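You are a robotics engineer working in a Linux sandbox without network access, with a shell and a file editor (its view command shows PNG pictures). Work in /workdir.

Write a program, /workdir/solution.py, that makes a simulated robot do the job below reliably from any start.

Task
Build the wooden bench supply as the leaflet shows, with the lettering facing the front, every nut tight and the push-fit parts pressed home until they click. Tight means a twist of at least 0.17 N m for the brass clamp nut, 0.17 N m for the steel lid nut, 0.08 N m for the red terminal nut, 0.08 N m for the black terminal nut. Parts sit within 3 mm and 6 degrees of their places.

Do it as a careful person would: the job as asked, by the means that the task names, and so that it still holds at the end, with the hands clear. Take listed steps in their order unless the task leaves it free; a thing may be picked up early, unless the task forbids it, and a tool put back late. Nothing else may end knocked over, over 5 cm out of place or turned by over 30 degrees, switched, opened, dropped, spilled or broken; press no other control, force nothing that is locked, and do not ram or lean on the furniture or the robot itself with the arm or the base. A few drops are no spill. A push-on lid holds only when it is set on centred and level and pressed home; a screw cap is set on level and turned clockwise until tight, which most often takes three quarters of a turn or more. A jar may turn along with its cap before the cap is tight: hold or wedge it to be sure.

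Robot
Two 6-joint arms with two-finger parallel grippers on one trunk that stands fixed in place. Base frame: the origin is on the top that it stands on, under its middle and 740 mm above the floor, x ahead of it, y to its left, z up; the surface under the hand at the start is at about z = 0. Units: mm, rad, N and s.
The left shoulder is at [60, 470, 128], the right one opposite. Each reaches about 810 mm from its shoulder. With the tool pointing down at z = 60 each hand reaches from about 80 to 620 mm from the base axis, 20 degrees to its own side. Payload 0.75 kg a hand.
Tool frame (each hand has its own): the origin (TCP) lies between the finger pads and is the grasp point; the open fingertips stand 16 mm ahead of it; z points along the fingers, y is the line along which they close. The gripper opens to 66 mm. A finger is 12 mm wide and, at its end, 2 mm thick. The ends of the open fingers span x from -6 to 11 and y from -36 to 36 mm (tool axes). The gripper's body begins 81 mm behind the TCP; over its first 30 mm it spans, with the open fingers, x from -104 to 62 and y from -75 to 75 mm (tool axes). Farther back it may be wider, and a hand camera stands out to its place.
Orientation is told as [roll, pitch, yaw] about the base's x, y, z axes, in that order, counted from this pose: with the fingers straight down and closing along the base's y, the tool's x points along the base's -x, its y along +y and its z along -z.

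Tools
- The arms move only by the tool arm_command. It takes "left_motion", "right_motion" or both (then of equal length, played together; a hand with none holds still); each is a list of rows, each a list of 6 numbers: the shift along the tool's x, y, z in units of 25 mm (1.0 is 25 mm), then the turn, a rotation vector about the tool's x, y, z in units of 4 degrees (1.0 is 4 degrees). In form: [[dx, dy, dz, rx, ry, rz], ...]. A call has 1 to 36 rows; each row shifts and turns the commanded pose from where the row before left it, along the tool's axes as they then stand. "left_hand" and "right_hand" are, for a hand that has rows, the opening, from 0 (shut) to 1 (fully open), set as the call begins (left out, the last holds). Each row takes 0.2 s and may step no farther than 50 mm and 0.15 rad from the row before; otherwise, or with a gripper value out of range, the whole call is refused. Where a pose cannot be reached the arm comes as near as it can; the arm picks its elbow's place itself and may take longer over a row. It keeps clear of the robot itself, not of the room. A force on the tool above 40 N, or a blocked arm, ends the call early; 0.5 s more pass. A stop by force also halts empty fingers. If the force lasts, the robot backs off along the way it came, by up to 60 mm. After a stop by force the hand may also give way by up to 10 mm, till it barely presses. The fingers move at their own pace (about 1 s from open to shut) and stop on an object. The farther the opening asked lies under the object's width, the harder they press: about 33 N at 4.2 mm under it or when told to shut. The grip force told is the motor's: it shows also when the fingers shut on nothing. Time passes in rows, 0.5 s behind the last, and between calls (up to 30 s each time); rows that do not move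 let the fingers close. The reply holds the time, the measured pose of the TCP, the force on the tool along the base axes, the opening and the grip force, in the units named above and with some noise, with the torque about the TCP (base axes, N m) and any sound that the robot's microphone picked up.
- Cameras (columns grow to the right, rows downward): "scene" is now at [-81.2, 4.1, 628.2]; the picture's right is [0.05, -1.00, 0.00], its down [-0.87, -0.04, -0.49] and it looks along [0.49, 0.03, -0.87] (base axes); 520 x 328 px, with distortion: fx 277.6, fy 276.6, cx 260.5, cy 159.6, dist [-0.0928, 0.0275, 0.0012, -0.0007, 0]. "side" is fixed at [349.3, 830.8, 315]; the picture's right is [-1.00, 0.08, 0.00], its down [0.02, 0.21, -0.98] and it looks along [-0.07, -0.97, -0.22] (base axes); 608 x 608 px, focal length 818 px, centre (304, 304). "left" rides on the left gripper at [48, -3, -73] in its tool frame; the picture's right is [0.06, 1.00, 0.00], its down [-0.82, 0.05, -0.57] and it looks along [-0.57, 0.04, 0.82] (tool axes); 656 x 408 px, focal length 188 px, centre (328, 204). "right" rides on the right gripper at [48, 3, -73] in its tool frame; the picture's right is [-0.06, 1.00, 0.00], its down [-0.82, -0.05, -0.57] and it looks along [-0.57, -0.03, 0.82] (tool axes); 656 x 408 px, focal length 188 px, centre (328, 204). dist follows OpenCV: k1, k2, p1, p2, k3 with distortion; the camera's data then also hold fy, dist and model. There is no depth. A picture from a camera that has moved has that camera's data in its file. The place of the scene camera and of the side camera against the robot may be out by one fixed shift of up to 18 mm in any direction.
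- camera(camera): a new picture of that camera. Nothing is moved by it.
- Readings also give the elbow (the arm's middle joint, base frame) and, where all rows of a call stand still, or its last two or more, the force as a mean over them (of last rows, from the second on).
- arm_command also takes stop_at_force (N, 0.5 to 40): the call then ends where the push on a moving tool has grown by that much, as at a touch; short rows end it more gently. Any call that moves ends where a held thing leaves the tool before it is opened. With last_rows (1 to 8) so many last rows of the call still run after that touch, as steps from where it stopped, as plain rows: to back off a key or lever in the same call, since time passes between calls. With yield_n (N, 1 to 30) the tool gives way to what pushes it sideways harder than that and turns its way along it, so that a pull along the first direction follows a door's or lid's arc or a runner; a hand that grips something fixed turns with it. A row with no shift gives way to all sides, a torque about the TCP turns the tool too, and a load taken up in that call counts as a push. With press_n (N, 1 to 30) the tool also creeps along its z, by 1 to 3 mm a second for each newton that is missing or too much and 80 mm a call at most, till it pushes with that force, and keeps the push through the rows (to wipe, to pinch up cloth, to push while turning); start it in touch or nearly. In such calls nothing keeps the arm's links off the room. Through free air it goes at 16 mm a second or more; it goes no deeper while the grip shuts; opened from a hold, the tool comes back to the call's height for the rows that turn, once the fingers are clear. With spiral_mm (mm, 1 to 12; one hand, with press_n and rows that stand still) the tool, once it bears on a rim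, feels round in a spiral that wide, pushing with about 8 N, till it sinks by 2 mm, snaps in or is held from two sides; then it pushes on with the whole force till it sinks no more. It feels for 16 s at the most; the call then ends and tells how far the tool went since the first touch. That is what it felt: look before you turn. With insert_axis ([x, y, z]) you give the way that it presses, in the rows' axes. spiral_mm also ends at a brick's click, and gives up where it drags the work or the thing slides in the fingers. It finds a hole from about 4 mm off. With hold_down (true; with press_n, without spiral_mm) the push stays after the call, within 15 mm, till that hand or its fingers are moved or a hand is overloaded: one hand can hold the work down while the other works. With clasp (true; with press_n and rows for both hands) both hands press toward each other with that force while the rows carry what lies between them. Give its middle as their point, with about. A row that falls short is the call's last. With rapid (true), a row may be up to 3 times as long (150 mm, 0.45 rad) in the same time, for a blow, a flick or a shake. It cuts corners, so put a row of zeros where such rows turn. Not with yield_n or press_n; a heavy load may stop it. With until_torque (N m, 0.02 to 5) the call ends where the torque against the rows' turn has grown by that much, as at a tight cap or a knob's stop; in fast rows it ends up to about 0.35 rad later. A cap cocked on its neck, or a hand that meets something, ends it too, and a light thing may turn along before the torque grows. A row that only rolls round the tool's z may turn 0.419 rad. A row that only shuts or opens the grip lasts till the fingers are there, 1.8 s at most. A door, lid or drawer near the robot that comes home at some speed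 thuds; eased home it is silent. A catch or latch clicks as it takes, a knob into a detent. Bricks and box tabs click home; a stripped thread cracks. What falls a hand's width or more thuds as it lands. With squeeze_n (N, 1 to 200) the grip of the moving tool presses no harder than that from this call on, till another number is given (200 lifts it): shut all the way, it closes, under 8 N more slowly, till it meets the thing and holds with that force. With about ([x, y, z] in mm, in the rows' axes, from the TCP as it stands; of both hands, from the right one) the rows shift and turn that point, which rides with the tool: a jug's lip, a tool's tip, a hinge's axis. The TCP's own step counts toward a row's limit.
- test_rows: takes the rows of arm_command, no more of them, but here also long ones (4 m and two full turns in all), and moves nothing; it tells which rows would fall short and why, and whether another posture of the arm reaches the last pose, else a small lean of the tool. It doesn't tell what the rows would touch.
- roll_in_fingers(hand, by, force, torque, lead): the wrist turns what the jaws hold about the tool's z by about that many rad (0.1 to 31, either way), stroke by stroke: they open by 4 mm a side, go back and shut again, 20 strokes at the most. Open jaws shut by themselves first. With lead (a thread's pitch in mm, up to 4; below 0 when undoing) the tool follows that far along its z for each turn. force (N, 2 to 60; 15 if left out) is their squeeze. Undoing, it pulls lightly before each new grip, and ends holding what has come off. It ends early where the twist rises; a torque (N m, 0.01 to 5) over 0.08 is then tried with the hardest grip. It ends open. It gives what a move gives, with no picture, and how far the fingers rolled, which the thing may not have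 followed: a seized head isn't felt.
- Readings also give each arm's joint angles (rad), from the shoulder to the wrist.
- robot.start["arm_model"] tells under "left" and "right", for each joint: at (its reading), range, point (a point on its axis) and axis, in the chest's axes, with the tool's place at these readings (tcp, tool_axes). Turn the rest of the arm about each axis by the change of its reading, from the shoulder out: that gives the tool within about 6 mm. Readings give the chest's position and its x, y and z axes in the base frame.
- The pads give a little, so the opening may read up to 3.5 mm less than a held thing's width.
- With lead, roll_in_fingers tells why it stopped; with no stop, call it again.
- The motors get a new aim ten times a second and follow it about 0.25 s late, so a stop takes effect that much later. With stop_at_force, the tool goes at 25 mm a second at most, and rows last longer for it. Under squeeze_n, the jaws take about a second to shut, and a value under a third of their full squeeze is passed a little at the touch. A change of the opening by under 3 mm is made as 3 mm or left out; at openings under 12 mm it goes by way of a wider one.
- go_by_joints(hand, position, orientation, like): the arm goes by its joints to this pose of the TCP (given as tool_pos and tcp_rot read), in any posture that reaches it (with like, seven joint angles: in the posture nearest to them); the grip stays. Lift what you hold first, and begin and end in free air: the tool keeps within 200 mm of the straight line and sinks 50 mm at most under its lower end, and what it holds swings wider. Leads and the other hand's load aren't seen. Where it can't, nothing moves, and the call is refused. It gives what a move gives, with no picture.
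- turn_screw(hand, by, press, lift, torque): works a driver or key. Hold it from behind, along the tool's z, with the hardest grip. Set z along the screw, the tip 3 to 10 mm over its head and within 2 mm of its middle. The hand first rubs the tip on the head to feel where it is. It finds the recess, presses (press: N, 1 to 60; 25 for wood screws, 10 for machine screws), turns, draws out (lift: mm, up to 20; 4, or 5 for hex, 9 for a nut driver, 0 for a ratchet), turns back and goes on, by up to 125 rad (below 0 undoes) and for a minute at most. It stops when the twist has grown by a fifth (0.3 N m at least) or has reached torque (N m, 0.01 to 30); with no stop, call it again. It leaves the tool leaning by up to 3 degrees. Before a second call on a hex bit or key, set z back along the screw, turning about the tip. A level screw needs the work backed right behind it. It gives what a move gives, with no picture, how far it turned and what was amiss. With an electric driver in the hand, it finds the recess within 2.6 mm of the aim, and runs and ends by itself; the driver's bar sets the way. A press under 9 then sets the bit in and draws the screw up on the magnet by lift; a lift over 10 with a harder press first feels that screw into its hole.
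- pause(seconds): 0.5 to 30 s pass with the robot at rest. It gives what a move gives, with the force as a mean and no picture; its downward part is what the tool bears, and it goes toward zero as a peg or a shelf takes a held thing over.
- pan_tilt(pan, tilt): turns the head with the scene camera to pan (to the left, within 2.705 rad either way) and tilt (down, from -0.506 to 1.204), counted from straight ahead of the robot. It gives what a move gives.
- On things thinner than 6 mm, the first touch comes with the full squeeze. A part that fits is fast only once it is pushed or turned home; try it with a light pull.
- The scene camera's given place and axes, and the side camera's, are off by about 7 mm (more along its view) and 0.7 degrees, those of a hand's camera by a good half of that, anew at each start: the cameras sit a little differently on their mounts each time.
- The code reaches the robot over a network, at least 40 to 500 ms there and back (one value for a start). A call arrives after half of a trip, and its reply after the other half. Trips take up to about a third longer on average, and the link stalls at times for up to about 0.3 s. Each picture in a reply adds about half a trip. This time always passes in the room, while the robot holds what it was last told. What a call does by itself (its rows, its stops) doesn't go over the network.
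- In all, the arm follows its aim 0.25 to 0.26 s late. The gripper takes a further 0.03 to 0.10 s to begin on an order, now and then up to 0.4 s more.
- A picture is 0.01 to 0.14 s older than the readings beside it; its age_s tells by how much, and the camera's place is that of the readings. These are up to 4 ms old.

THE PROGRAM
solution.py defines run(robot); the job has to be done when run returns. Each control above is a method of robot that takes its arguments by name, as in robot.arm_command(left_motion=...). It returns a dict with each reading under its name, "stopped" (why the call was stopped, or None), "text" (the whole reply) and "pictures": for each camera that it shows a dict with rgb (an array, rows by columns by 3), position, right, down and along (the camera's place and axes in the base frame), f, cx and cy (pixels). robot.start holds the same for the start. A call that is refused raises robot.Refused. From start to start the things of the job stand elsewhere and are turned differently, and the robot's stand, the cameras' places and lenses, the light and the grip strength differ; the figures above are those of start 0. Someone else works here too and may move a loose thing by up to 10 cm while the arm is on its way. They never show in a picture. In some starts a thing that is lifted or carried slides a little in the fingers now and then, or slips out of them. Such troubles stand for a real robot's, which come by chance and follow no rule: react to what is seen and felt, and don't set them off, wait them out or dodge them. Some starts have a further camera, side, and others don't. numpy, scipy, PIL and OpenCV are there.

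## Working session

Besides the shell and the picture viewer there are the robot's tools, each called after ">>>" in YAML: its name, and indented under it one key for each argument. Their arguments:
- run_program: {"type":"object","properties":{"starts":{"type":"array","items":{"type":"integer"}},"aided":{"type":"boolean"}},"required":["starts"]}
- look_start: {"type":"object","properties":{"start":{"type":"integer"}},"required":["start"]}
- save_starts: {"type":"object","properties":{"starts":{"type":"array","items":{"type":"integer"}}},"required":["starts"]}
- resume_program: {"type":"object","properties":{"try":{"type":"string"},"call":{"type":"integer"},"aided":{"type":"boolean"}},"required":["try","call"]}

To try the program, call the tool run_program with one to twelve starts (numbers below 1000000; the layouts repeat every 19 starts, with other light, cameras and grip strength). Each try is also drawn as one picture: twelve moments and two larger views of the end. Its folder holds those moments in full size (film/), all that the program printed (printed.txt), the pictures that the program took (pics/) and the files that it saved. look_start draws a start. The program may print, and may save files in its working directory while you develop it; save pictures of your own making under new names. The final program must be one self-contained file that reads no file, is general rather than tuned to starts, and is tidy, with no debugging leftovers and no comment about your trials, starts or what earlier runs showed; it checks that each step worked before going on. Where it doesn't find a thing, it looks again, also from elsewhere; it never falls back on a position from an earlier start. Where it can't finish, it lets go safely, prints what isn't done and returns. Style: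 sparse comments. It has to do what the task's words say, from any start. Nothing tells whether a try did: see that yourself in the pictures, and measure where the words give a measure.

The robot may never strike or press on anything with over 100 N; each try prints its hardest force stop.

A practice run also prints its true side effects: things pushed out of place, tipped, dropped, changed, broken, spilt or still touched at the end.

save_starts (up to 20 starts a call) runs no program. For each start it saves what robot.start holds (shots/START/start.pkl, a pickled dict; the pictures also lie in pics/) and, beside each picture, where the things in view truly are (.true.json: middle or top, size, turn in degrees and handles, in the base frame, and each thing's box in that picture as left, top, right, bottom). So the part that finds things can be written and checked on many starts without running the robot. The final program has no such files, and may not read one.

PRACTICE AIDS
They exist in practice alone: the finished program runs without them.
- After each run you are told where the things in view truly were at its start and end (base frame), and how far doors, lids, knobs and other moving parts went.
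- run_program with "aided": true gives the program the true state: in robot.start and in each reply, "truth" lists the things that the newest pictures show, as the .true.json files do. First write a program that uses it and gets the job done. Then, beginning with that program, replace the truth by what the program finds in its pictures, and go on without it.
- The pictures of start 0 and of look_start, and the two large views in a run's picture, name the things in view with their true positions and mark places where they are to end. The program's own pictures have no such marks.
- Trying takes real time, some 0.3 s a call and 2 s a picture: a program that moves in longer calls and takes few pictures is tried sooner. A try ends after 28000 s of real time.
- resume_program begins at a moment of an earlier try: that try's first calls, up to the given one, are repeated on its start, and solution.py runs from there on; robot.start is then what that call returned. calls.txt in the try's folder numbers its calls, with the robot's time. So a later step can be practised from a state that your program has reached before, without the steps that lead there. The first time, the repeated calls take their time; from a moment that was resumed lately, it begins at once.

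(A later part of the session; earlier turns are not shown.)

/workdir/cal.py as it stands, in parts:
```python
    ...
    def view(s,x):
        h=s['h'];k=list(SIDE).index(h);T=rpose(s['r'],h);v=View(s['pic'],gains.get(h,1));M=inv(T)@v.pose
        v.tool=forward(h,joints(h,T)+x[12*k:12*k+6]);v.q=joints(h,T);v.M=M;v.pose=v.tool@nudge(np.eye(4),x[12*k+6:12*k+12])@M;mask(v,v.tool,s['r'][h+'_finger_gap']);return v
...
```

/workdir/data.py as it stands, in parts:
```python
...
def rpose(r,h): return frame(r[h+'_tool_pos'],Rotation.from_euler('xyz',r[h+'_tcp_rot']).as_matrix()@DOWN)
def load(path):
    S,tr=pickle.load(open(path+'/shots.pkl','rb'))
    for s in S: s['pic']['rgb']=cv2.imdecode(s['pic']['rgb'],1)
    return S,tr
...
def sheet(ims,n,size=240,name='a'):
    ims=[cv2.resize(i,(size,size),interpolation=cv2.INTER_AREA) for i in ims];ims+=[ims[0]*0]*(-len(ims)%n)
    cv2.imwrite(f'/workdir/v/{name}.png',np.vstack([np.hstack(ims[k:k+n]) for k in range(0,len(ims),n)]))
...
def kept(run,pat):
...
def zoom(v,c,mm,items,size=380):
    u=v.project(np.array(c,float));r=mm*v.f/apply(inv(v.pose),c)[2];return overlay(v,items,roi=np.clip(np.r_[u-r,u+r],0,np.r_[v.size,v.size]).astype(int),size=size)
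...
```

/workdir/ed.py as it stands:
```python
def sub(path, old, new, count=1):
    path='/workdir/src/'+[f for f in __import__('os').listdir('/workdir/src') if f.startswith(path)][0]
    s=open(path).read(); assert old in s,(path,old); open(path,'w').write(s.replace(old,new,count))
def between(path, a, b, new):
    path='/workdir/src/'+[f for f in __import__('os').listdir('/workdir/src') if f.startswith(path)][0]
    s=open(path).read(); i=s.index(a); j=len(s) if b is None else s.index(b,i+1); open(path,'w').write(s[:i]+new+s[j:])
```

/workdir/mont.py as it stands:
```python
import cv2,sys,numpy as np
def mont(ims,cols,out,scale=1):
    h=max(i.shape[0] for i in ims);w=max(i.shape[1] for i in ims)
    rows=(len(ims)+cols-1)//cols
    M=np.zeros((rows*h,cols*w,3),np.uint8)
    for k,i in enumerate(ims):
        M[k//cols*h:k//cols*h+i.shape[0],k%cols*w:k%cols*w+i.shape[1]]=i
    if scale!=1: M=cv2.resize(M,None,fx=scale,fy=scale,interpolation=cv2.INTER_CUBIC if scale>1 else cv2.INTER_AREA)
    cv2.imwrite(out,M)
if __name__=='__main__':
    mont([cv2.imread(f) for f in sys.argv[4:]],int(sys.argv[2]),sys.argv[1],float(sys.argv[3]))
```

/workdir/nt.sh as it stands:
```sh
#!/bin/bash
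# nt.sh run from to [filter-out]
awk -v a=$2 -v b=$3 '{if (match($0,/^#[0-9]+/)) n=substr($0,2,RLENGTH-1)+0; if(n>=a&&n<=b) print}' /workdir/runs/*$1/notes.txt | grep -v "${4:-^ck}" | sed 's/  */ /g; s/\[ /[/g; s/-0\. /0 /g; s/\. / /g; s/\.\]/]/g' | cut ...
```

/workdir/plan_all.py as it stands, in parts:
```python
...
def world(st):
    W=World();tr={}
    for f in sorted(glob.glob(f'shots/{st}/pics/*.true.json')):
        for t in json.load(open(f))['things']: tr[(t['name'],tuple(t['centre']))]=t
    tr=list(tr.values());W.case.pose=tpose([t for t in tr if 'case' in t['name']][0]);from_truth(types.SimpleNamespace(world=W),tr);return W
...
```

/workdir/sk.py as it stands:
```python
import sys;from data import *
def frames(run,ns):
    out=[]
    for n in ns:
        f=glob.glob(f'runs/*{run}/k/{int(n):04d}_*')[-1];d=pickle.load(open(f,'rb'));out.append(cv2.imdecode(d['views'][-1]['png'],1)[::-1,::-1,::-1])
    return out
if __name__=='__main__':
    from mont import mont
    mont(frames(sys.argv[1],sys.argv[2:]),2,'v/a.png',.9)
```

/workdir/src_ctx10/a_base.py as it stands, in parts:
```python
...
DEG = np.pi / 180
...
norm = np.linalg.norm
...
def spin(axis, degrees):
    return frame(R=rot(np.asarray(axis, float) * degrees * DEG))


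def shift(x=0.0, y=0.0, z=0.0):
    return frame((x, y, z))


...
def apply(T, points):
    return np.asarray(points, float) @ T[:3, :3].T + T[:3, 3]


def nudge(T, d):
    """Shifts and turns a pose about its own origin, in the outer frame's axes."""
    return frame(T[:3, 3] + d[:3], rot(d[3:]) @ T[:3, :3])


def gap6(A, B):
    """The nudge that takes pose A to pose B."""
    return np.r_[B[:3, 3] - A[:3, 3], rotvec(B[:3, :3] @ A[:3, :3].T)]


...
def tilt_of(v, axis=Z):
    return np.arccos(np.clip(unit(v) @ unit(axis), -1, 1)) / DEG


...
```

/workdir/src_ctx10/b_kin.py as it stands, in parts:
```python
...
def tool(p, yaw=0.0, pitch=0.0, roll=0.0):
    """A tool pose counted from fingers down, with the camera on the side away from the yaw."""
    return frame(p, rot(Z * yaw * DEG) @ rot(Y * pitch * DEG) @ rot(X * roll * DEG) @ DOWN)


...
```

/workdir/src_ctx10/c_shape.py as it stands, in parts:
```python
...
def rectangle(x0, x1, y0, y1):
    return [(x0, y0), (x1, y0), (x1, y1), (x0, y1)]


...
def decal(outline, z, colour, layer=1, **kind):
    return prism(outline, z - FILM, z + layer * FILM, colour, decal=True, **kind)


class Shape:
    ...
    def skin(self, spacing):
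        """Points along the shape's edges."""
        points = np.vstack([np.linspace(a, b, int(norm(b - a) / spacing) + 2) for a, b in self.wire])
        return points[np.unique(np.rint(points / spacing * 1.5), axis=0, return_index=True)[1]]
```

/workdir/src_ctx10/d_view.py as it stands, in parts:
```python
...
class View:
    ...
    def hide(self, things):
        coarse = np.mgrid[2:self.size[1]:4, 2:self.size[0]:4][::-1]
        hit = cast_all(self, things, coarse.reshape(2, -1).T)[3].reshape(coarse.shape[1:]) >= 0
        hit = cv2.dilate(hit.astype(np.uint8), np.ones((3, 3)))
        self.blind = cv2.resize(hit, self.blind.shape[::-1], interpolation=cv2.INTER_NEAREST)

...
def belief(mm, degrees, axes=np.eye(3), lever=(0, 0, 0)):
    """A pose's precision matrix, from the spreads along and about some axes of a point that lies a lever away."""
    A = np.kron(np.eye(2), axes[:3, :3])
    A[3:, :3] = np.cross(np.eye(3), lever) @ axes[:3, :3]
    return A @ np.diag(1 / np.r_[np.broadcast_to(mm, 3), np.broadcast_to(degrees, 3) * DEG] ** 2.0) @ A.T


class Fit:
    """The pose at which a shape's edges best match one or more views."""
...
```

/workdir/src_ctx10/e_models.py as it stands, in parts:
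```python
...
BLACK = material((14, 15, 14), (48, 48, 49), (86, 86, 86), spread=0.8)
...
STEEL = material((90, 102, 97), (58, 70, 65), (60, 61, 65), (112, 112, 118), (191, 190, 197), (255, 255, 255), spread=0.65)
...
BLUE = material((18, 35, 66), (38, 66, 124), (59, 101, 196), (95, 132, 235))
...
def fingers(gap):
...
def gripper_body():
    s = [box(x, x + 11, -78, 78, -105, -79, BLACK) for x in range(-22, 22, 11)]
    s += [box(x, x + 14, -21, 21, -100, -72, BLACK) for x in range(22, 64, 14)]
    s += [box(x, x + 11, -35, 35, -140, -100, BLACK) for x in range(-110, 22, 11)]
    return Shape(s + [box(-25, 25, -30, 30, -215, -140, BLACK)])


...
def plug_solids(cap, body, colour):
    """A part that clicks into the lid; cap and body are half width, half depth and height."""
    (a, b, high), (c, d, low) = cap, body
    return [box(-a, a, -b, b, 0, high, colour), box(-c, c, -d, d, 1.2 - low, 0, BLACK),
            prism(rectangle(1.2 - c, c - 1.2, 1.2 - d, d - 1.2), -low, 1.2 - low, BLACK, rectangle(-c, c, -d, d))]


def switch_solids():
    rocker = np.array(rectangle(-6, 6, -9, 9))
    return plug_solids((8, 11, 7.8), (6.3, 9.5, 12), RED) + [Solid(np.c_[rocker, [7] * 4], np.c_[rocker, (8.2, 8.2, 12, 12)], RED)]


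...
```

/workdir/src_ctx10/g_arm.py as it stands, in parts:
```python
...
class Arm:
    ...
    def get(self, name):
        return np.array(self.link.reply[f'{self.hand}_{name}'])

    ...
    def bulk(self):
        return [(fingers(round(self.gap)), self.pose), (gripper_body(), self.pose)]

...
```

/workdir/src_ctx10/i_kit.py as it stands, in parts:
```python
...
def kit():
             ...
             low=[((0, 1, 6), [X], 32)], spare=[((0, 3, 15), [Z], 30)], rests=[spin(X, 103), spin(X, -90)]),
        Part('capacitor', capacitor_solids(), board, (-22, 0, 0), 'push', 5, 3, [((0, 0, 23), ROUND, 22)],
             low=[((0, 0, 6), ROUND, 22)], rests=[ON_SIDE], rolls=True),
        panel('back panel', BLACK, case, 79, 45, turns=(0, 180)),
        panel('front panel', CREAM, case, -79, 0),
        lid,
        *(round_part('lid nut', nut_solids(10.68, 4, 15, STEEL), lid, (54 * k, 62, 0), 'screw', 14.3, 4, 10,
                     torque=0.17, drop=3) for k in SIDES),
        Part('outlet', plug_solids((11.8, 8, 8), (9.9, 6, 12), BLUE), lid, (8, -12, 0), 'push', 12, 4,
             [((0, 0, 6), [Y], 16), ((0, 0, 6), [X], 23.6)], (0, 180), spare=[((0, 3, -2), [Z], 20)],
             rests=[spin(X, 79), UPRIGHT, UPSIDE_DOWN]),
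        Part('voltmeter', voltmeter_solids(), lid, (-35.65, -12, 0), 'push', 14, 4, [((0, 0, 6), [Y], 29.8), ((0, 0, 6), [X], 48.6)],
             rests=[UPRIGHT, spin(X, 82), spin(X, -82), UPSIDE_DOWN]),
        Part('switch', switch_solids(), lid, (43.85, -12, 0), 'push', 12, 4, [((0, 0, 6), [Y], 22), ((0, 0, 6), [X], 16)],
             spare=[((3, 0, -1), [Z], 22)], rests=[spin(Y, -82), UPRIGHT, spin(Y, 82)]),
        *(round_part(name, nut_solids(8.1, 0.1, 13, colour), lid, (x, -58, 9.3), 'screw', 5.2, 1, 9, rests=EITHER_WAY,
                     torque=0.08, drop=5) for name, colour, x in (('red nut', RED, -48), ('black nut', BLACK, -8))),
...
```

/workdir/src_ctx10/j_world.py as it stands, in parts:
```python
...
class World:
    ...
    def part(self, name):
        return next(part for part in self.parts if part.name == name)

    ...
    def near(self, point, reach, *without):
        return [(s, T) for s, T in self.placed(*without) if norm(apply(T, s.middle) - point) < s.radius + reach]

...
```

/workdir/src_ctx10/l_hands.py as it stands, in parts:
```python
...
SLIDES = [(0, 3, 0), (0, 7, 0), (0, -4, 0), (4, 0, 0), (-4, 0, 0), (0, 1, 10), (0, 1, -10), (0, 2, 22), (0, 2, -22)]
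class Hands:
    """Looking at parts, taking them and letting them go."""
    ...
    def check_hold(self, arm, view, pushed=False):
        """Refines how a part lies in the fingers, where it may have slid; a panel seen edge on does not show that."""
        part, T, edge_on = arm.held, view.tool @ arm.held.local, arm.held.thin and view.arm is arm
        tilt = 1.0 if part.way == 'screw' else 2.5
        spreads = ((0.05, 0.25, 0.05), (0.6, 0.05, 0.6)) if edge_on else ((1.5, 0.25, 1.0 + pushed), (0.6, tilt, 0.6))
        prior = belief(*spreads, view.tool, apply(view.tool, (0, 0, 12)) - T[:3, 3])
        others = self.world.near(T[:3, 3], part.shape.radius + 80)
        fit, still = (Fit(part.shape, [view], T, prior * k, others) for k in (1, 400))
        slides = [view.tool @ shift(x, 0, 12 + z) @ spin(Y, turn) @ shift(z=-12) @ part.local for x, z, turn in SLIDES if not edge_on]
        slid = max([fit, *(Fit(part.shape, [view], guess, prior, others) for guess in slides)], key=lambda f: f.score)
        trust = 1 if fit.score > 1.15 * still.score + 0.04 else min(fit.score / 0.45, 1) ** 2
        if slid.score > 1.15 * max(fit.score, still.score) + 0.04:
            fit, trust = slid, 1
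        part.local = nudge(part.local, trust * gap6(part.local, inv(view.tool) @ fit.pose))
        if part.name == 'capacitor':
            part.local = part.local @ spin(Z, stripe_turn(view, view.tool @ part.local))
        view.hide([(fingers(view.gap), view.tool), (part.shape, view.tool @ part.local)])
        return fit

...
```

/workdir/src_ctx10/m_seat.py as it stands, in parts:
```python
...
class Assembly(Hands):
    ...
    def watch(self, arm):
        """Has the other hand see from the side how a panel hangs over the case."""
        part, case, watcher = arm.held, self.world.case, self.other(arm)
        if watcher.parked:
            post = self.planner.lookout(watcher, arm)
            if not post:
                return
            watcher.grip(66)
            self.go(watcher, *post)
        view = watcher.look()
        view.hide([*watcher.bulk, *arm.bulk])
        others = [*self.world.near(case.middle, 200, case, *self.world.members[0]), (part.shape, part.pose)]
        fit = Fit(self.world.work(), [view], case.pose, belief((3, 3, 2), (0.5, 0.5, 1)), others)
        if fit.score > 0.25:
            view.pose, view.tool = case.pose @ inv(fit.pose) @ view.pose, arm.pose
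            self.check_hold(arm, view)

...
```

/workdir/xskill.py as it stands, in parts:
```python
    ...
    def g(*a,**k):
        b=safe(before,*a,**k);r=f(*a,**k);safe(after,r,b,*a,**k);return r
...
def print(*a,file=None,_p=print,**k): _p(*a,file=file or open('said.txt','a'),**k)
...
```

```bash
cd /workdir && ./nt.sh 038_start119 1884 1930 '^ck\|track' | cut -c1-150|head; grep "^#190[0-4] \|gap\|tool_pos" runs/038_start119/log.txt | grep -A4 "^#190[1-4] " | grep -v left_ | tr '\n' ';' | cut -c1-900; echo; ./nt.sh 038_start121 940 1095 '^ck\|track' | cut -c1-200 | grep -v "close_in\|hold"| head -50; ./nt.sh 038_start122 500 520 '^ck' | cut -c1-200 | grep -v "close_in\|hold"; grep -h "  !" runs/038_start122/notes.txt | grep -v "case moved" | cut -c1-260
```

```text
#1889 measure voltmeter True 0.60 [-1.4 0.4 -0.5 0 0.1 0 ]
#1904 TROUBLE the voltmeter did not come between the fingers
#1912 measure voltmeter True 0.60 [0.1 0.3 0.6 -0.1 0 0.1]
#1927 TROUBLE the voltmeter did not come between the fingers
#1901 arm_command {'right_motion': 2};right_tool_pos: [165.0, -353.1, 45.7];right_finger_gap: 42.8;#1902 arm_command {'right_motion': 2};right_tool_pos: [165.0, -353.1, 45.7];right_finger_gap: 42.8;#1903 arm_command {'right_motion': 1, 'right_hand': 0.0};right_tool_pos: [164.3, -353.1, 45.6];right_finger_gap: 0.0;#1904 arm_command {'right_motion': 1, 'right_hand': 0.6484848484848484};right_tool_pos: [164.4, -353.1, 44.5];right_finger_gap: 42.2;

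#940 roll -2.31 lag 0.020 tw 0.13 [-4.3 -1.1 -2.1] [-2 -5 6] 19.4 
#941 roll -2.27 lag 0.019 tw -0.00 [-4.9 -1.1 -2.1] [0 -1 7] 19.2 
== #944 lid nut true -0 -0 0 yaw - tilt 0 628s fetch2 put_down1 stroke8
#948 TROUBLE the right arm was stopped on its way
#955 TROUBLE the right arm was stopped on its way
#962 TROUBLE the right arm was stopped on its way
#969 TROUBLE the right arm was stopped on its way
#976 TROUBLE the right arm was stopped on its way
#984 measure outlet False -0.20 [0 0 0 0 0 0]
#984 fetch outlet right False lean 32 
#991 find done
#996 measure outlet True 0.69 [-0.4 -0.1 0.5 0 0 -0.1]
#1005 fetch outlet right True lean 40 [0 0.2 -2 -0.1 1.2 0.2]
#1011 dip 5.0 2 [143 128.4 -66.7] [-1 -1 11] 
#1014 put_down done
#1019 measure outlet True 0.51 [-1.3 2.5 1.4 -0.1 0 -0.4]
#1027 fetch outlet right True lean 1 [-2.1 0 -0.3 0 -23.2 0 ]
#1031 presented [3.9 4.6 29.7 0.2 0.5 -0.7] true 7 4 29 yaw 0 tilt 23
#1040 dip 5.1 2 [0.2 0.1 10.6] [-1 -1 7] 
#1041 dip 0.5 2.5 2.5 [-1.9 0.3 9.1] [0 0 6] 
#1042 dip 2.0 5 0 [-1.9 0.3 9.1] [-2 -2 11] 
 seen [-2.1 0 9.1 -0.3 -0.1 0.1] true 1 -0 9 yaw 1 tilt 26
#1044 dip 2.0 8 1.5 [-3.5 0.1 6.7] [1 4 13] 
 seen [-3.6 0.1 5.6 0 -0.5 0.4] true -0 -0 7 yaw 1 tilt 32
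#1046 dip 5.6 5 0 [-3.6 0 5.6] [1 3 17] 
#1047 dip 2.0 10 0 [-3.5 0.1 5.5] [-2 1 19] 
#1048 dip 2.0 13 1 [-3.4 0 5.1] [5 11 24] 
 seen [-3.5 0 5 0 -1.1 0.8] true -0 -0 7 yaw 1 tilt 32
#1057 inspect 0.20 [-1 0 9.2 -0.4 -0.9 0.5] true -0 -0 7 yaw 1 tilt 32
#1063 dip 8.0 5 0 [290.8 -66 114.3] [-1 -2 17] 
#1064 dip 2.0 10 0 [290.8 -66 114.3] [-4 -6 13] 
#1065 dip 2.0 13 1 [291 -65.7 114.2] [-1 -2 19] 
#1066 dip 2.0 18 0 [291.1 -65.7 114.2] [-4 -6 25] 
#1067 dip 2.0 23 0 [291.3 -65.7 114.2] [-7 -13 26] 
#1068 dip 2.0 27 0 [291.5 -65.5 114.4] [-8 -14 30] 
#1070 press done
#1075 inspect 0.22 [-0.9 0.1 4.6 -0.4 -2.4 0.1] true -0 1 7 yaw 1 tilt 31
#1083 dip 8.0 5 0 [290.2 -63.8 113.4] [-2 -1 23] 
#1084 dip 2.0 10 0 [290.4 -63.4 113.5] [-2 -4 21] 
#1085 dip 2.0 13 1 [290.7 -60.6 111.6] [4 5 24] 
#1086 dip 2.0 18 0 [290.7 -60.6 111.6] [-3 -4 30] 
#1087 dip 2.0 23 0 [290.8 -60.5 111.5] [-5 -7 32] 
#1088 dip 2.0 27 0 [290.8 -60.5 111.5] [-5 -9 37] 
#1090 press done
#1094 inspect 0.20 [-0.9 0.5 3.6 -0.3 -2.9 0.2] true -0 1 7 yaw 1 tilt 31
#1094 TROUBLE the outlet did not go home
#509 fetch back panel left True lean 1 [-0.4 -0.1 -0.1 0.5 -0.5 0 ]
#511 track case 0.45 n423 [-0.7 0 0.6 -0.1 0.3 -0.2]
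#513 track case 0.50 n1201 [0.1 0.1 0.2 0 0.1 0 ]
#515 TROUBLE the right arm was stopped on its way
#432       ! heard: snap
#490       ! heard: snap
#1037       ! heard: snap
#1069       ! heard: snap
#1131       ! heard: snap
#1411       ! heard: snap
```

```bash
cd /workdir && for a in "121 948" "121 955" "122 515" "122 950"; do set -- $a; awk -v n="#$2" '$1==n{f=1;print;next} /^#/{f=0} f' runs/038_start$1/log.txt | grep -v "left_\|chest\|head\|torque\|grip_force\|gap\|time_s" | cut -c1-330 | tr '\n' ';'; echo; done; awk '$1>="#1890" && $1<="#1903" && length($1)==5{f=1;print;next} /^#/{f=0} f' runs/038_start119/log.txt | grep "^#\|right_tool_pos\|right_ft\|stopped\|reach" | tr '\n' ' ' | sed 's/#/\n#/g; s/arm_command//g; s/right_//g' | cut -c1-170; python3 sk.py 038_start119 1889; python3 - <<'E'
import sys;sys.argv=['']
from sk import *
from mont import mont
a=frames('038_start119',[1889]);b=frames('038_start121',[1019,1027]);mont(a+b,2,'v/a.png',.9)
E
```

```text
#948 arm_command {'right_motion': 3};right_tool_pos: [132.9, -340.7, 51.9];right_tcp_rot: [-0.042, 0.553, 0.38];right_ft_force: [1.4, 4.4, -1.1];right_joint angles: [0.81, -0.101, 0.0, 2.45, 0.188, 1.323, 0.321];right_elbow: [79.9, -449.0, 433.1];right hand out of reach, approached as far as the arm can: row 2 (row 2: the arm would meet the robot's body; short by 5.0 mm and 0.0 rad);right joints allow a turn about the tool's z of: [0.0, -1.745];
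#955 arm_command {'right_motion': 3};right_tool_pos: [133.2, -340.2, 51.2];right_tcp_rot: [-0.045, 0.555, 0.37];right_ft_force: [2.5, 3.5, -1.3];right_joint angles: [0.81, -0.096, 0.0, 2.449, 0.19, 1.323, 0.328];right_elbow: [80.9, -448.0, 432.0];right hand out of reach, approached as far as the arm can: row 2 (row 2: the arm would meet the robot's body; short by 6.0 mm and 0.0 rad);right joints allow a turn about the tool's z of: [0.0, -1.745];
#515 arm_command {'right_motion': 34};right_tool_pos: [164.9, -137.7, 311.0];right_tcp_rot: [-0.192, -0.192, 0.17];right_ft_force: [-1.2, -5.2, -4.2];right_joint angles: [1.401, 0.068, 0.0, 1.232, -0.26, 1.951, 1.166];right_elbow: [73.2, -391.0, 422.9];right hand out of reach, approached as far as the arm can: row 20 (row 20: the arm would meet the other arm; short by 31.0 mm and 0.035 rad);right joints allow a turn about the tool's z of: [1.745, -4.189];
#950 arm_command {'right_motion': 3};right_tool_pos: [103.7, -319.2, 57.2];right_tcp_rot: [0.003, 0.26, 0.199];right_ft_force: [1.6, 3.9, 0.5];right_joint angles: [1.038, -0.377, 0.0, 2.585, 0.218, 1.115, 0.724];right_elbow: [32.3, -517.0, 428.9];right hand out of reach, approached as far as the arm can: row 2 (row 2: the arm would meet the robot's body; short by 4.0 mm and 0.0 rad);right joints allow a turn about the tool's z of: [2.269, -3.665];

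#1890  {'motion': 1, 'hand': 0.6484848484848484} tool_pos: [166.8, -352.2, 61.5] ft_force: [2.5, 2.3, 0.5] 
#1891  {'motion': 4} tool_pos: [165.5, -352.9, 46.9] ft_force: [0.4, 0.9, 1.4] 
#1892  {'motion': 3} tool_pos: [165.5, -353.0, 46.5] ft_force: [0.3, 0.3, 2.0] 
#1893  {'motion': 4} tool_pos: [165.5, -352.8, 46.2] ft_force: [0.5, 0.5, 2.3] 
#1894  {'motion': 4} tool_pos: [165.4, -352.9, 46.1] ft_force: [0.4, -0.2, 2.0] right hand out of reach, approached as far as the arm can: row 2 (row 2: the arm would mee
#1895  {'motion': 4} tool_pos: [165.3, -353.0, 46.1] ft_force: [0.5, 0.2, 1.6] right hand out of reach, approached as far as the arm can: row 1 (row 1: the arm would meet
#1896  {'motion': 2} tool_pos: [165.2, -353.0, 46.0] ft_force: [-0.6, -0.3, 0.6] right hand out of reach, approached as far as the arm can: row 1 (row 1: the arm would me
#1897  {'motion': 2} tool_pos: [165.1, -353.0, 45.9] ft_force: [0.5, -0.4, 0.9] right hand out of reach, approached as far as the arm can: row 1 (row 1: the arm would mee
#1898  {'motion': 2} tool_pos: [165.1, -353.1, 45.9] ft_force: [1.7, 0.0, 1.1] right hand out of reach, approached as far as the arm can: row 1 (row 1: the arm would meet
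#1899  {'motion': 2} tool_pos: [165.0, -353.1, 45.8] ft_force: [-0.2, -0.1, 1.7] right hand out of reach, approached as far as the arm can: row 1 (row 1: the arm would me
#1900  {'motion': 2} tool_pos: [165.1, -353.1, 45.8] ft_force: [0.4, 0.5, 1.2] right hand out of reach, approached as far as the arm can: row 1 (row 1: the arm would meet
#1901  {'motion': 2} tool_pos: [165.0, -353.1, 45.7] ft_force: [0.9, 0.4, 2.2] right hand out of reach, approached as far as the arm can: row 1 (row 1: the arm would meet
#1902  {'motion': 2} tool_pos: [165.0, -353.1, 45.7] ft_force: [0.4, -0.9, 2.1] right hand out of reach, approached as far as the arm can: row 1 (row 1: the arm would mee
#1903  {'motion': 1, 'hand': 0.0} tool_pos: [164.3, -353.1, 45.6] ft_force: [-0.2, 1.0, 1.5] 
```

View /workdir/v/a.png

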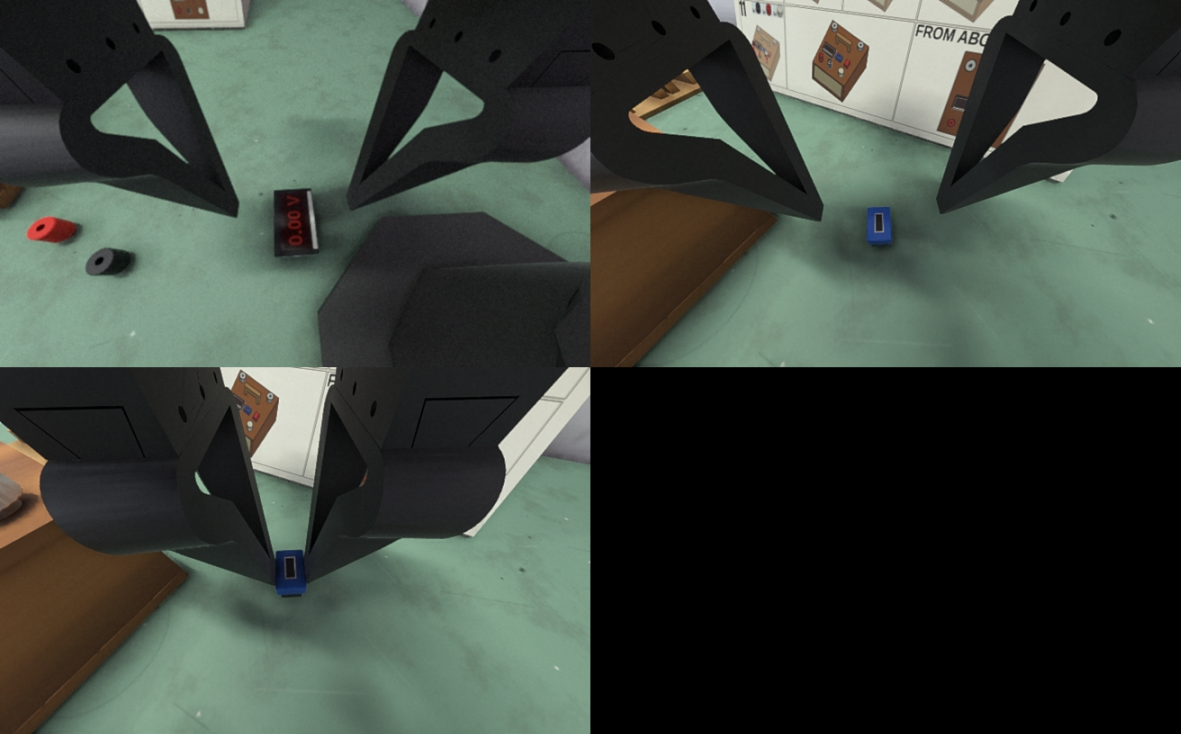

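```bash
cd /workdir && cat > t.py <<'E'
from data import *
import re
for run in sorted(glob.glob('runs/03[68]*')):
    for f in sorted(glob.glob(run+'/k/*hold*')):
        d=pickle.load(open(f,'rb'));g=gap6(d['before'],d['local'])
        if abs(g[4])>5*DEG or norm(g[[0,2]])>3:
            D=kept(run[5:],f.split('/')[-1][:-4])[0];v=D['views'][0];p=D['part'];others=D['W'].near(v.tool[:3,3],p.shape.radius+80)
            sc=[Fit(p.shape,[v],v.tool@L,belief(.3,.3),others).score for L in(d['before'],d['local'])]
            tr=[t for t in d['truth'] if p.name.split()[-1] in t['name']]
            t=min(tr,key=lambda t:norm(np.array(t['centre'])-v.tool[:3,3])) if tr else {}
            print(run[-3:],f.split('/')[-1][:-4],(g*[1,1,1,1/DEG,1/DEG,1/DEG]).round()[[0,2,4]],'scores %.2f %.2f'%tuple(sc),'tilt before %.0f after %.0f true'%tuple(tilt_of((v.tool@L)[:3,2]) for L in(d['before'],d['local'])),t.get('tilt'))
E
python3 t.py
```

```text
t76 0129_hold_transformer [ 3. -2.  8.] scores 0.26 0.37 tilt before 1 after 7 true 8
t78 0138_hold_transformer [ 3. -2.  4.] scores 0.20 0.28 tilt before 0 after 3 true 4
t82 0179_hold_disc [3. 1. 1.] scores 0.44 0.57 tilt before 1 after 2 true 1
t82 0544_hold_capacitor [ 3.  2. -0.] scores 0.30 0.43 tilt before 51 after 50 true 51
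t83 0859_hold_lid_nut [ 3. -3. -0.] scores 0.30 0.33 tilt before 1 after 0 true 0
t83 0928_hold_lid_nut [ 2. -1. 10.] scores 0.18 0.33 tilt before 91 after 100 true 0
t83 0930_hold_lid_nut [-1. -4.  0.] scores 0.20 0.45 tilt before 1 after 2 true 0
114 0962_hold_switch [ -2.   2. -19.] scores 0.21 0.29 tilt before 0 after 19 true 1
114 0976_hold_switch [ 0.  0. 14.] scores 0.19 0.22 tilt before 3 after 17 true 34
114 0980_hold_switch [ 1.  0. 20.] scores 0.23 0.40 tilt before 0 after 20 true 18
116 0140_hold_transformer [-2.  2. -5.] scores 0.34 0.41 tilt before 2 after 3 true 1
116 0179_hold_disc [ 4.  1. -0.] scores 0.46 0.68 tilt before 2 after 2 true 1
117 0915_hold_front_panel [-0.  4. -0.] scores 0.30 0.64 tilt before 1 after 1 true 1
118 0196_hold_disc [-4.  0.  1.] scores 0.31 0.57 tilt before 1 after 2 true 2
118 0454_hold_heat_sink [-0.  1. -6.] scores 0.26 0.35 tilt before 0 after 5 true 5
118 1110_hold_outlet [ -1.   0. -23.] scores 0.50 0.62 tilt before 1 after 22 true 1
118 1112_hold_outlet [ 1.  1. 22.] scores 0.14 0.41 tilt before 0 after 22 true 23
118 1276_hold_red_nut [ -3.   1. -10.] scores 0.31 0.40 tilt before 0 after 10 true 0
119 0192_hold_disc [-1. -0.  9.] scores 0.17 0.58 tilt before 1 after 10 true 10
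120 0262_hold_disc [ 3.  1. -0.] scores 0.54 0.65 tilt before 1 after 1 true 1
121 1027_hold_outlet [ -1.   0. -23.] scores 0.59 0.72 tilt before 1 after 22 true 1
121 1116_hold_outlet [ 1. -1.  6.] scores 0.35 0.40 tilt before 24 after 30 true 31
121 1180_hold_switch [-1.  1. -6.] scores 0.50 0.44 tilt before 82 after 76 true 82
121 1240_hold_switch [ -2.   2. -18.] scores 0.24 0.38 tilt before 0 after 19 true 2
121 1246_hold_switch [ 1. -3.  2.] scores 0.37 0.51 tilt before 1 after 3 true 18
122 0114_hold_transformer [-2.  3. -4.] scores 0.35 0.35 tilt before 1 after 3 true 1
122 0116_hold_transformer [ 3. -3.  3.] scores 0.12 0.22 tilt before 1 after 3 true 3
122 1294_hold_black_nut [-5. -1.  0.] scores 0.20 0.37 tilt before 2 after 1 true 0
```

```bash
cd /workdir && cat src/b_kin.py && cat > t.py <<'E'
from data import *
for run,n in(('121',948),('121',955),('122',950),('119',1896)):
    f=open(f'runs/038_start{run}/rec.pkl','rb')
    while 1:
        k,_,a,r=pickle.load(f)
        if k==n: break
    T=rpose(r,'right');print(run,r['right_tcp_rot'])
    for nm,S in(('fingers',fingers(round(r['right_finger_gap']))),('body',gripper_body())):
        P=apply(T,S.skin(3.));rad=norm(P[:,:2]-(60,-470),axis=1)
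        print('  ',nm,[(z,round(rad[(P[:,2]>z-30)&(P[:,2]<=z)].min(initial=999))) for z in range(30,280,30)])
E
python3 t.py
```

```text
# ---------------------------------------------------------------- arm geometry

SIDE = {'left': -1, 'right': 1}
UPPER, CRANK, FORE, HAND = 305.94, 0.1974, 300.0, 199.8
JOINT_LOW = np.array([-3.05, -1.81, 0.035, -3.05, -1.83, -3.05])
JOINT_HIGH = np.array([3.05, 1.22, 3.10, 3.05, 2.199, 3.05])
OVERSTRETCHED, STRETCHED, FOLDED = 0.43, 0.6, 2.7
ELBOW_OUT = {'left': 150.0, 'right': 25.0}


def shoulder(hand):
    return np.array([60.0, -470.0 * SIDE[hand], 128.0])


def links(hand, q):
    """The frames behind each of the six joints; the last one is the tool's."""
    s = SIDE[hand]
    waist = frame(shoulder(hand), rot(Z * s * q[0]))
    upper = waist @ frame(R=rot(Y * q[1]))
    elbow = upper @ frame(UPPER * np.array([np.sin(CRANK), 0, np.cos(CRANK)]), rot(Y * q[2]))
    fore = elbow @ frame(Z * FORE, rot(Z * s * q[3]))
    wrist = fore @ frame(R=rot(Y * q[4]))
    return waist, upper, elbow, fore, wrist, wrist @ frame(Z * HAND, rot(Z * s * q[5]))


def forward(hand, q):
    return links(hand, q)[-1]


def joints(hand, T):
    """Joint angles of the elbow-up posture for a tool pose, or None beyond the arm's length."""
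    s = SIDE[hand]
    w = T[:3, 3] - HAND * T[:3, 2] - shoulder(hand)
    d = norm(w)
    if not 60 < d < UPPER + FORE - 0.5:
        return None
    turn = np.arctan2(w[1], w[0])
    upper = np.arctan2(np.hypot(w[0], w[1]), w[2]) - np.arccos((UPPER ** 2 + d ** 2 - FORE ** 2) / (2 * UPPER * d))
    fore = upper + np.arccos((d ** 2 - UPPER ** 2 - FORE ** 2) / (2 * UPPER * FORE))
    W = (rot(Z * turn) @ rot(Y * fore)).T @ T[:3, :3]
    return np.array([s * turn, upper - CRANK, fore - upper + CRANK, s * np.arctan2(W[1, 2], W[0, 2]),
                     np.arccos(np.clip(W[2, 2], -1, 1)), s * np.arctan2(W[2, 1], -W[2, 0])])


def elbow_room(hand, q):
    """How much farther the elbow may swing out, toward a wall beside the table."""
    return ELBOW_OUT[hand] + UPPER * np.sin(q[1] + CRANK) * np.sin(q[0])


def post_room(hand, T):
    """How much closer the forearm may come to the camera post."""
    start = shoulder(hand)[:2]
    span = T[:2, 3] - HAND * T[:2, 2] - start
    return norm(start + span * np.clip(-(start @ span) / (span @ span), 0, 1)) - 55


def slack(hand, T, stretched=STRETCHED):
    """How far a tool pose is from the arm's limits, in rad; below 0 it is out of reach."""
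    q = joints(hand, T)
    if q is None:
        return -1.0
    return min((q - JOINT_LOW).min(), (JOINT_HIGH - q).min(), q[2] - stretched, FOLDED - q[2], q[4] - 0.25, 1.7 - abs(q[3]),
               elbow_room(hand, q) / 100, post_room(hand, T) / 300)


def jacobian(hand, q):
    """How each joint shifts and turns the tool."""
    frames = links(hand, q)
    axes = np.array([T[:3, k] for T, k in zip(frames, (2, 1, 1, 2, 1, 2))])
    axes[[0, 3, 5]] *= SIDE[hand]
    return np.c_[np.cross(axes, frames[-1][:3, 3] - np.array([T[:3, 3] for T in frames])), axes].T


def tool(p, yaw=0.0, pitch=0.0, roll=0.0):
    """A tool pose counted from fingers down, with the camera on the side away from the yaw."""
    return frame(p, rot(Z * yaw * DEG) @ rot(Y * pitch * DEG) @ rot(X * roll * DEG) @ DOWN)


def within_reach(hand, T, stretched=STRETCHED):
    """Leans the tool outward or inward about its point until the arm can hold it there."""
    out = unit(np.cross(T[:3, 3] - shoulder(hand), Z))
    for degrees in sorted(range(-58, 60, 2), key=abs):
        leaned = frame(T[:3, 3], rot(out * degrees * DEG) @ T[:3, :3])
        q = joints(hand, leaned)
        if q is not None and q[2] > stretched and q[4] < JOINT_HIGH[4] - 0.03 and elbow_room(hand, q) > 0:
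            return leaned
    return T
121 [-0.042, 0.553, 0.38]
   fingers [(30, 999), (60, 116), (90, 118), (120, 123), (150, 138), (180, 999), (210, 999), (240, 999), (270, 999)]
   body [(30, 999), (60, 999), (90, 256), (120, 165), (150, 125), (180, 127), (210, 181), (240, 198), (270, 216)]
121 [-0.045, 0.555, 0.37]
   fingers [(30, 999), (60, 116), (90, 119), (120, 123), (150, 140), (180, 999), (210, 999), (240, 999), (270, 999)]
   body [(30, 999), (60, 999), (90, 254), (120, 162), (150, 125), (180, 128), (210, 182), (240, 199), (270, 216)]
122 [0.003, 0.26, 0.199]
   fingers [(30, 999), (60, 115), (90, 104), (120, 98), (150, 100), (180, 999), (210, 999), (240, 999), (270, 999)]
   body [(30, 999), (60, 999), (90, 999), (120, 999), (150, 94), (180, 96), (210, 133), (240, 140), (270, 145)]
119 [0.0, 0.09, 0.042]
   fingers [(30, 139), (60, 124), (90, 111), (120, 107), (150, 116), (180, 999), (210, 999), (240, 999), (270, 999)]
   body [(30, 999), (60, 999), (90, 999), (120, 130), (150, 101), (180, 103), (210, 127), (240, 129), (270, 132)]
```

```bash
cd /workdir && cat > t.py <<'E'
from data import *
ims=[]
for run,pat in(('038_start114','0962_hold'),('038_start121','1240_hold'),('038_start121','1027_hold'),('038_start118','1276_hold')):
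    D=kept(run,pat)[0];v=D['views'][0];p=D['part']
    for L in(None,D['before'],D['local']):
        ims.append(zoom(v,apply(v.tool,(0,0,16)),26,[] if L is None else [(p.shape,v.tool@L)],330))
sheet(ims,6,210)
sheet(ims,3,290)
E
python3 t.py
```

```text
(no output)
```

View /workdir/v/a.png

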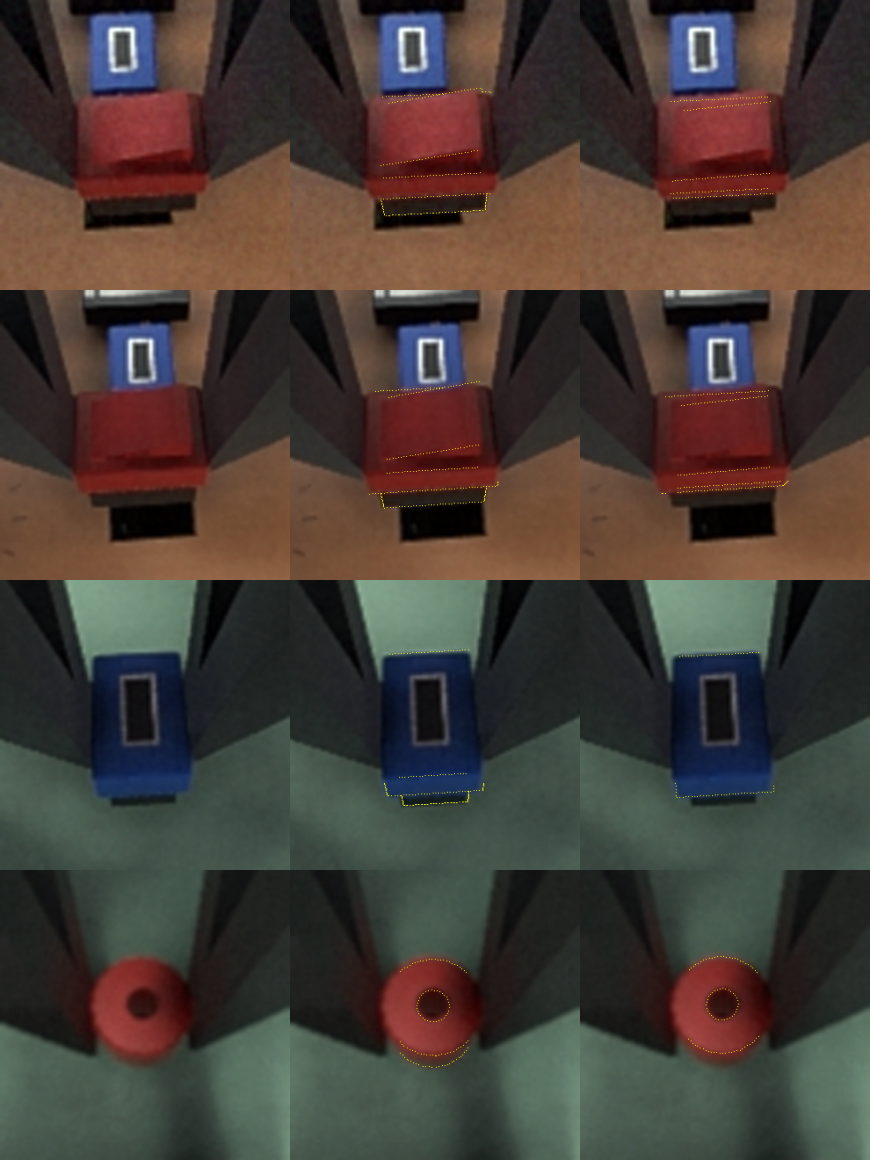

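```bash
cd /workdir && cat ed.py && grep -n "^def decal" -A6 src/c_shape.py && python3 - <<'E'
from ed import *
between('l_','        slides = [view.tool @ shift(x, 0, 12 + z)','        part.local = nudge(part.local, trust','''        slides = [view.tool @ shift(x, 0, 12 + z) @ spin(Y, turn) @ shift(z=-12) @ part.local for x, z, turn in SLIDES if not edge_on]

        def merit(f):
            return f.score * min(f.count / max(still.count, 1), 1) - 0.003 * norm(gap6(T, f.pose)[3:]) / DEG

        slid = max([fit, *(Fit(part.shape, [view], guess, prior, others) for guess in slides)], key=merit)
        trust = 1 if merit(fit) > 1.15 * still.score + 0.03 else min(fit.score / 0.45, 1) ** 2
        if merit(slid) > 1.15 * max(merit(fit), still.score) + 0.03:
            fit, trust = slid, 1
''')
sub('m_',"view.hide([*watcher.bulk, *arm.bulk])","view.hide([watcher.bulk[0], *arm.bulk])")
sub('e_','''def switch_solids():''','''def outlet_solids():
    return plug_solids((11.8, 8, 8), (9.9, 6, 12), BLUE) + [
        decal(rectangle(-6.7, 6.7, -3.3, 3.3), 8, STEEL, weight=0.5), decal(rectangle(-5.9, 5.9, -2.5, 2.5), 8, BLACK, 2, weight=0.5)]


def switch_solids():''')
sub('i_',"plug_solids((11.8, 8, 8), (9.9, 6, 12), BLUE), lid","outlet_solids(), lid")
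E
cat > t2.py <<'E'
from data import *
class A: pass
n=0
for run in sorted(glob.glob('runs/03[68]*')):
    for f in sorted(glob.glob(run+'/k/*hold*')):
        d=pickle.load(open(f,'rb'));g=gap6(d['before'],d['local'])
        if (abs(g[4])>4*DEG or norm(g[[0,2]])>3 or 'outlet' in f and run[-1]in'46') and 'panel' not in f:
            D=kept(run[5:],f.split('/')[-1][:-4])[0];v=D['views'][0];p=D['part'];a=A();a.held=p;p.parent=None;p.local=None;v.arm=a
            job=A();job.world=D['W'];job.world.things=[t for t in job.world.things if t is not p];p.local=d['before']
            F=Hands.check_hold(job,a,v)
            tr=[t for t in d['truth'] if p.name.split()[-1] in t['name']]
            t=min(tr,key=lambda t:norm(np.array(t['centre'])-v.tool[:3,3])) if tr else {}
            print(run[-3:],f.split('/')[-1][:-4],(gap6(d['before'],p.local)*[1,1,1,1/DEG,1/DEG,1/DEG]).round()[[0,2,4]],'%.2f'%F.score,'tilt before %.0f old %.0f new %.0f true'%tuple(tilt_of((v.tool@L)[:3,2]) for L in(d['before'],d['local'],p.local)),t.get('tilt'))
E
python3 t2.py
```

```text
def sub(path, old, new, count=1):
    path='/workdir/src/'+[f for f in __import__('os').listdir('/workdir/src') if f.startswith(path)][0]
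    s=open(path).read(); assert old in s,(path,old); open(path,'w').write(s.replace(old,new,count))
def between(path, a, b, new):
    path='/workdir/src/'+[f for f in __import__('os').listdir('/workdir/src') if f.startswith(path)][0]
    s=open(path).read(); i=s.index(a); j=len(s) if b is None else s.index(b,i+1); open(path,'w').write(s[:i]+new+s[j:])
39:def decal(outline, z, colour, layer=1, **kind):
40-    return prism(outline, z - FILM, z + layer * FILM, colour, decal=True, **kind)
41-
42-
43-class Shape:
44-    """A union of solids that rays can be cast at. A matt one shows no edges within one colour."""
45-
t76 0129_hold_transformer [ 3. -2.  8.] 0.34 tilt before 1 old 7 new 7 true 8
t78 0134_hold_transformer [-3.  1. -4.] 0.39 tilt before 1 old 3 new 3 true 1
t78 0138_hold_transformer [ 1. -1.  2.] 0.29 tilt before 0 old 3 new 1 true 4
t82 0179_hold_disc [3. 1. 1.] 0.56 tilt before 1 old 2 new 2 true 1
t82 0544_hold_capacitor [ 3.  0. -2.] 0.53 tilt before 51 old 50 new 49 true 51
t83 0859_hold_lid_nut [ 3. -3. -0.] 0.30 tilt before 1 old 0 new 0 true 0
t83 0928_hold_lid_nut [1. 0. 0.] 0.19 tilt before 91 old 100 new 91 true 0
t83 0930_hold_lid_nut [-1. -4.  0.] 0.44 tilt before 1 old 2 new 2 true 0
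114 0824_hold_outlet [-0.  0. -1.] 0.50 tilt before 79 old 80 new 80 true 79
114 0826_hold_outlet [-0.  0. -0.] 0.49 tilt before 79 old 79 new 79 true 78
114 0847_hold_outlet [ 0. -2.  1.] 0.45 tilt before 79 old 81 new 81 true 79
114 0849_hold_outlet [ 0. -0. -0.] 0.32 tilt before 1 old 2 new 1 true 2
114 0871_hold_outlet [-0.  0.  0.] 0.56 tilt before 0 old 1 new 1 true 0
114 0873_hold_outlet [-0. -0.  0.] 0.40 tilt before 1 old 1 new 2 true 2
114 0875_hold_outlet [ 0. -0.  1.] 0.31 tilt before 0 old 0 new 1 true 1
114 0882_hold_outlet [ 0. -0.  1.] 0.32 tilt before 1 old 1 new 1 true 0
114 0962_hold_switch [ 0. -0.  0.] 0.22 tilt before 0 old 19 new 0 true 1
114 0976_hold_switch [-0. -0.  0.] 0.12 tilt before 3 old 17 new 3 true 34
114 0980_hold_switch [ 2. -1. 18.] 0.40 tilt before 0 old 20 new 18 true 18
116 0140_hold_transformer [-2.  2. -5.] 0.48 tilt before 2 old 3 new 3 true 1
116 0179_hold_disc [ 4.  1. -0.] 0.65 tilt before 2 old 2 new 2 true 1
116 1014_hold_outlet [ 1. -2.  1.] 0.51 tilt before 79 old 80 new 80 true 79
116 1016_hold_outlet [ 0. -0. -0.] 0.39 tilt before 0 old 0 new 0 true 1
116 1039_hold_outlet [-0. -0. -0.] 0.48 tilt before 1 old 1 new 1 true 1
116 1041_hold_outlet [-0.  0.  1.] 0.42 tilt before 1 old 1 new 1 true 1
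116 1043_hold_outlet [ 0. -0.  0.] 0.34 tilt before 0 old 0 new 0 true 0
116 1052_hold_outlet [-0. -0.  0.] 0.35 tilt before 0 old 0 new 1 true 1
117 0625_hold_heat_sink [-0.  0. -4.] 0.39 tilt before 0 old 4 new 4 true 4
118 0196_hold_disc [-4.  0.  1.] 0.58 tilt before 1 old 2 new 2 true 2
118 0454_hold_heat_sink [-0.  1. -6.] 0.35 tilt before 0 old 5 new 5 true 5
118 1110_hold_outlet [ 0.  1. -0.] 0.50 tilt before 1 old 22 new 1 true 1
118 1112_hold_outlet [ 1.  1. 22.] 0.39 tilt before 0 old 22 new 22 true 23
118 1276_hold_red_nut [-0.  0. -0.] 0.30 tilt before 0 old 10 new 0 true 0
119 0192_hold_disc [-1. -0.  9.] 0.57 tilt before 1 old 10 new 10 true 10
120 0262_hold_disc [ 3.  1. -0.] 0.63 tilt before 1 old 1 new 1 true 1
121 0360_hold_heat_sink [ 1. -0.  5.] 0.61 tilt before 52 old 57 new 57 true 53
121 1027_hold_outlet [0. 0. 1.] 0.51 tilt before 1 old 22 new 1 true 1
121 1116_hold_outlet [ 1. -1.  6.] 0.37 tilt before 24 old 30 new 30 true 31
121 1180_hold_switch [-0.  1.  3.] 0.50 tilt before 82 old 76 new 85 true 82
121 1240_hold_switch [-0.  0.  0.] 0.23 tilt before 0 old 19 new 0 true 2
121 1246_hold_switch [ 2. -4.  2.] 0.52 tilt before 1 old 3 new 3 true 18
122 0114_hold_transformer [-2.  3. -4.] 0.34 tilt before 1 old 3 new 3 true 1
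122 0116_hold_transformer [ 3. -3.  3.] 0.22 tilt before 1 old 3 new 3 true 3
122 0408_hold_heat_sink [-1.  0. -4.] 0.47 tilt before 51 old 47 new 47 true 50
122 0414_hold_heat_sink [ 0. -0.  0.] 0.12 tilt before 0 old 4 new 0 true 1
122 1294_hold_black_nut [-5. -1. -0.] 0.38 tilt before 2 old 1 new 2 true 0
```

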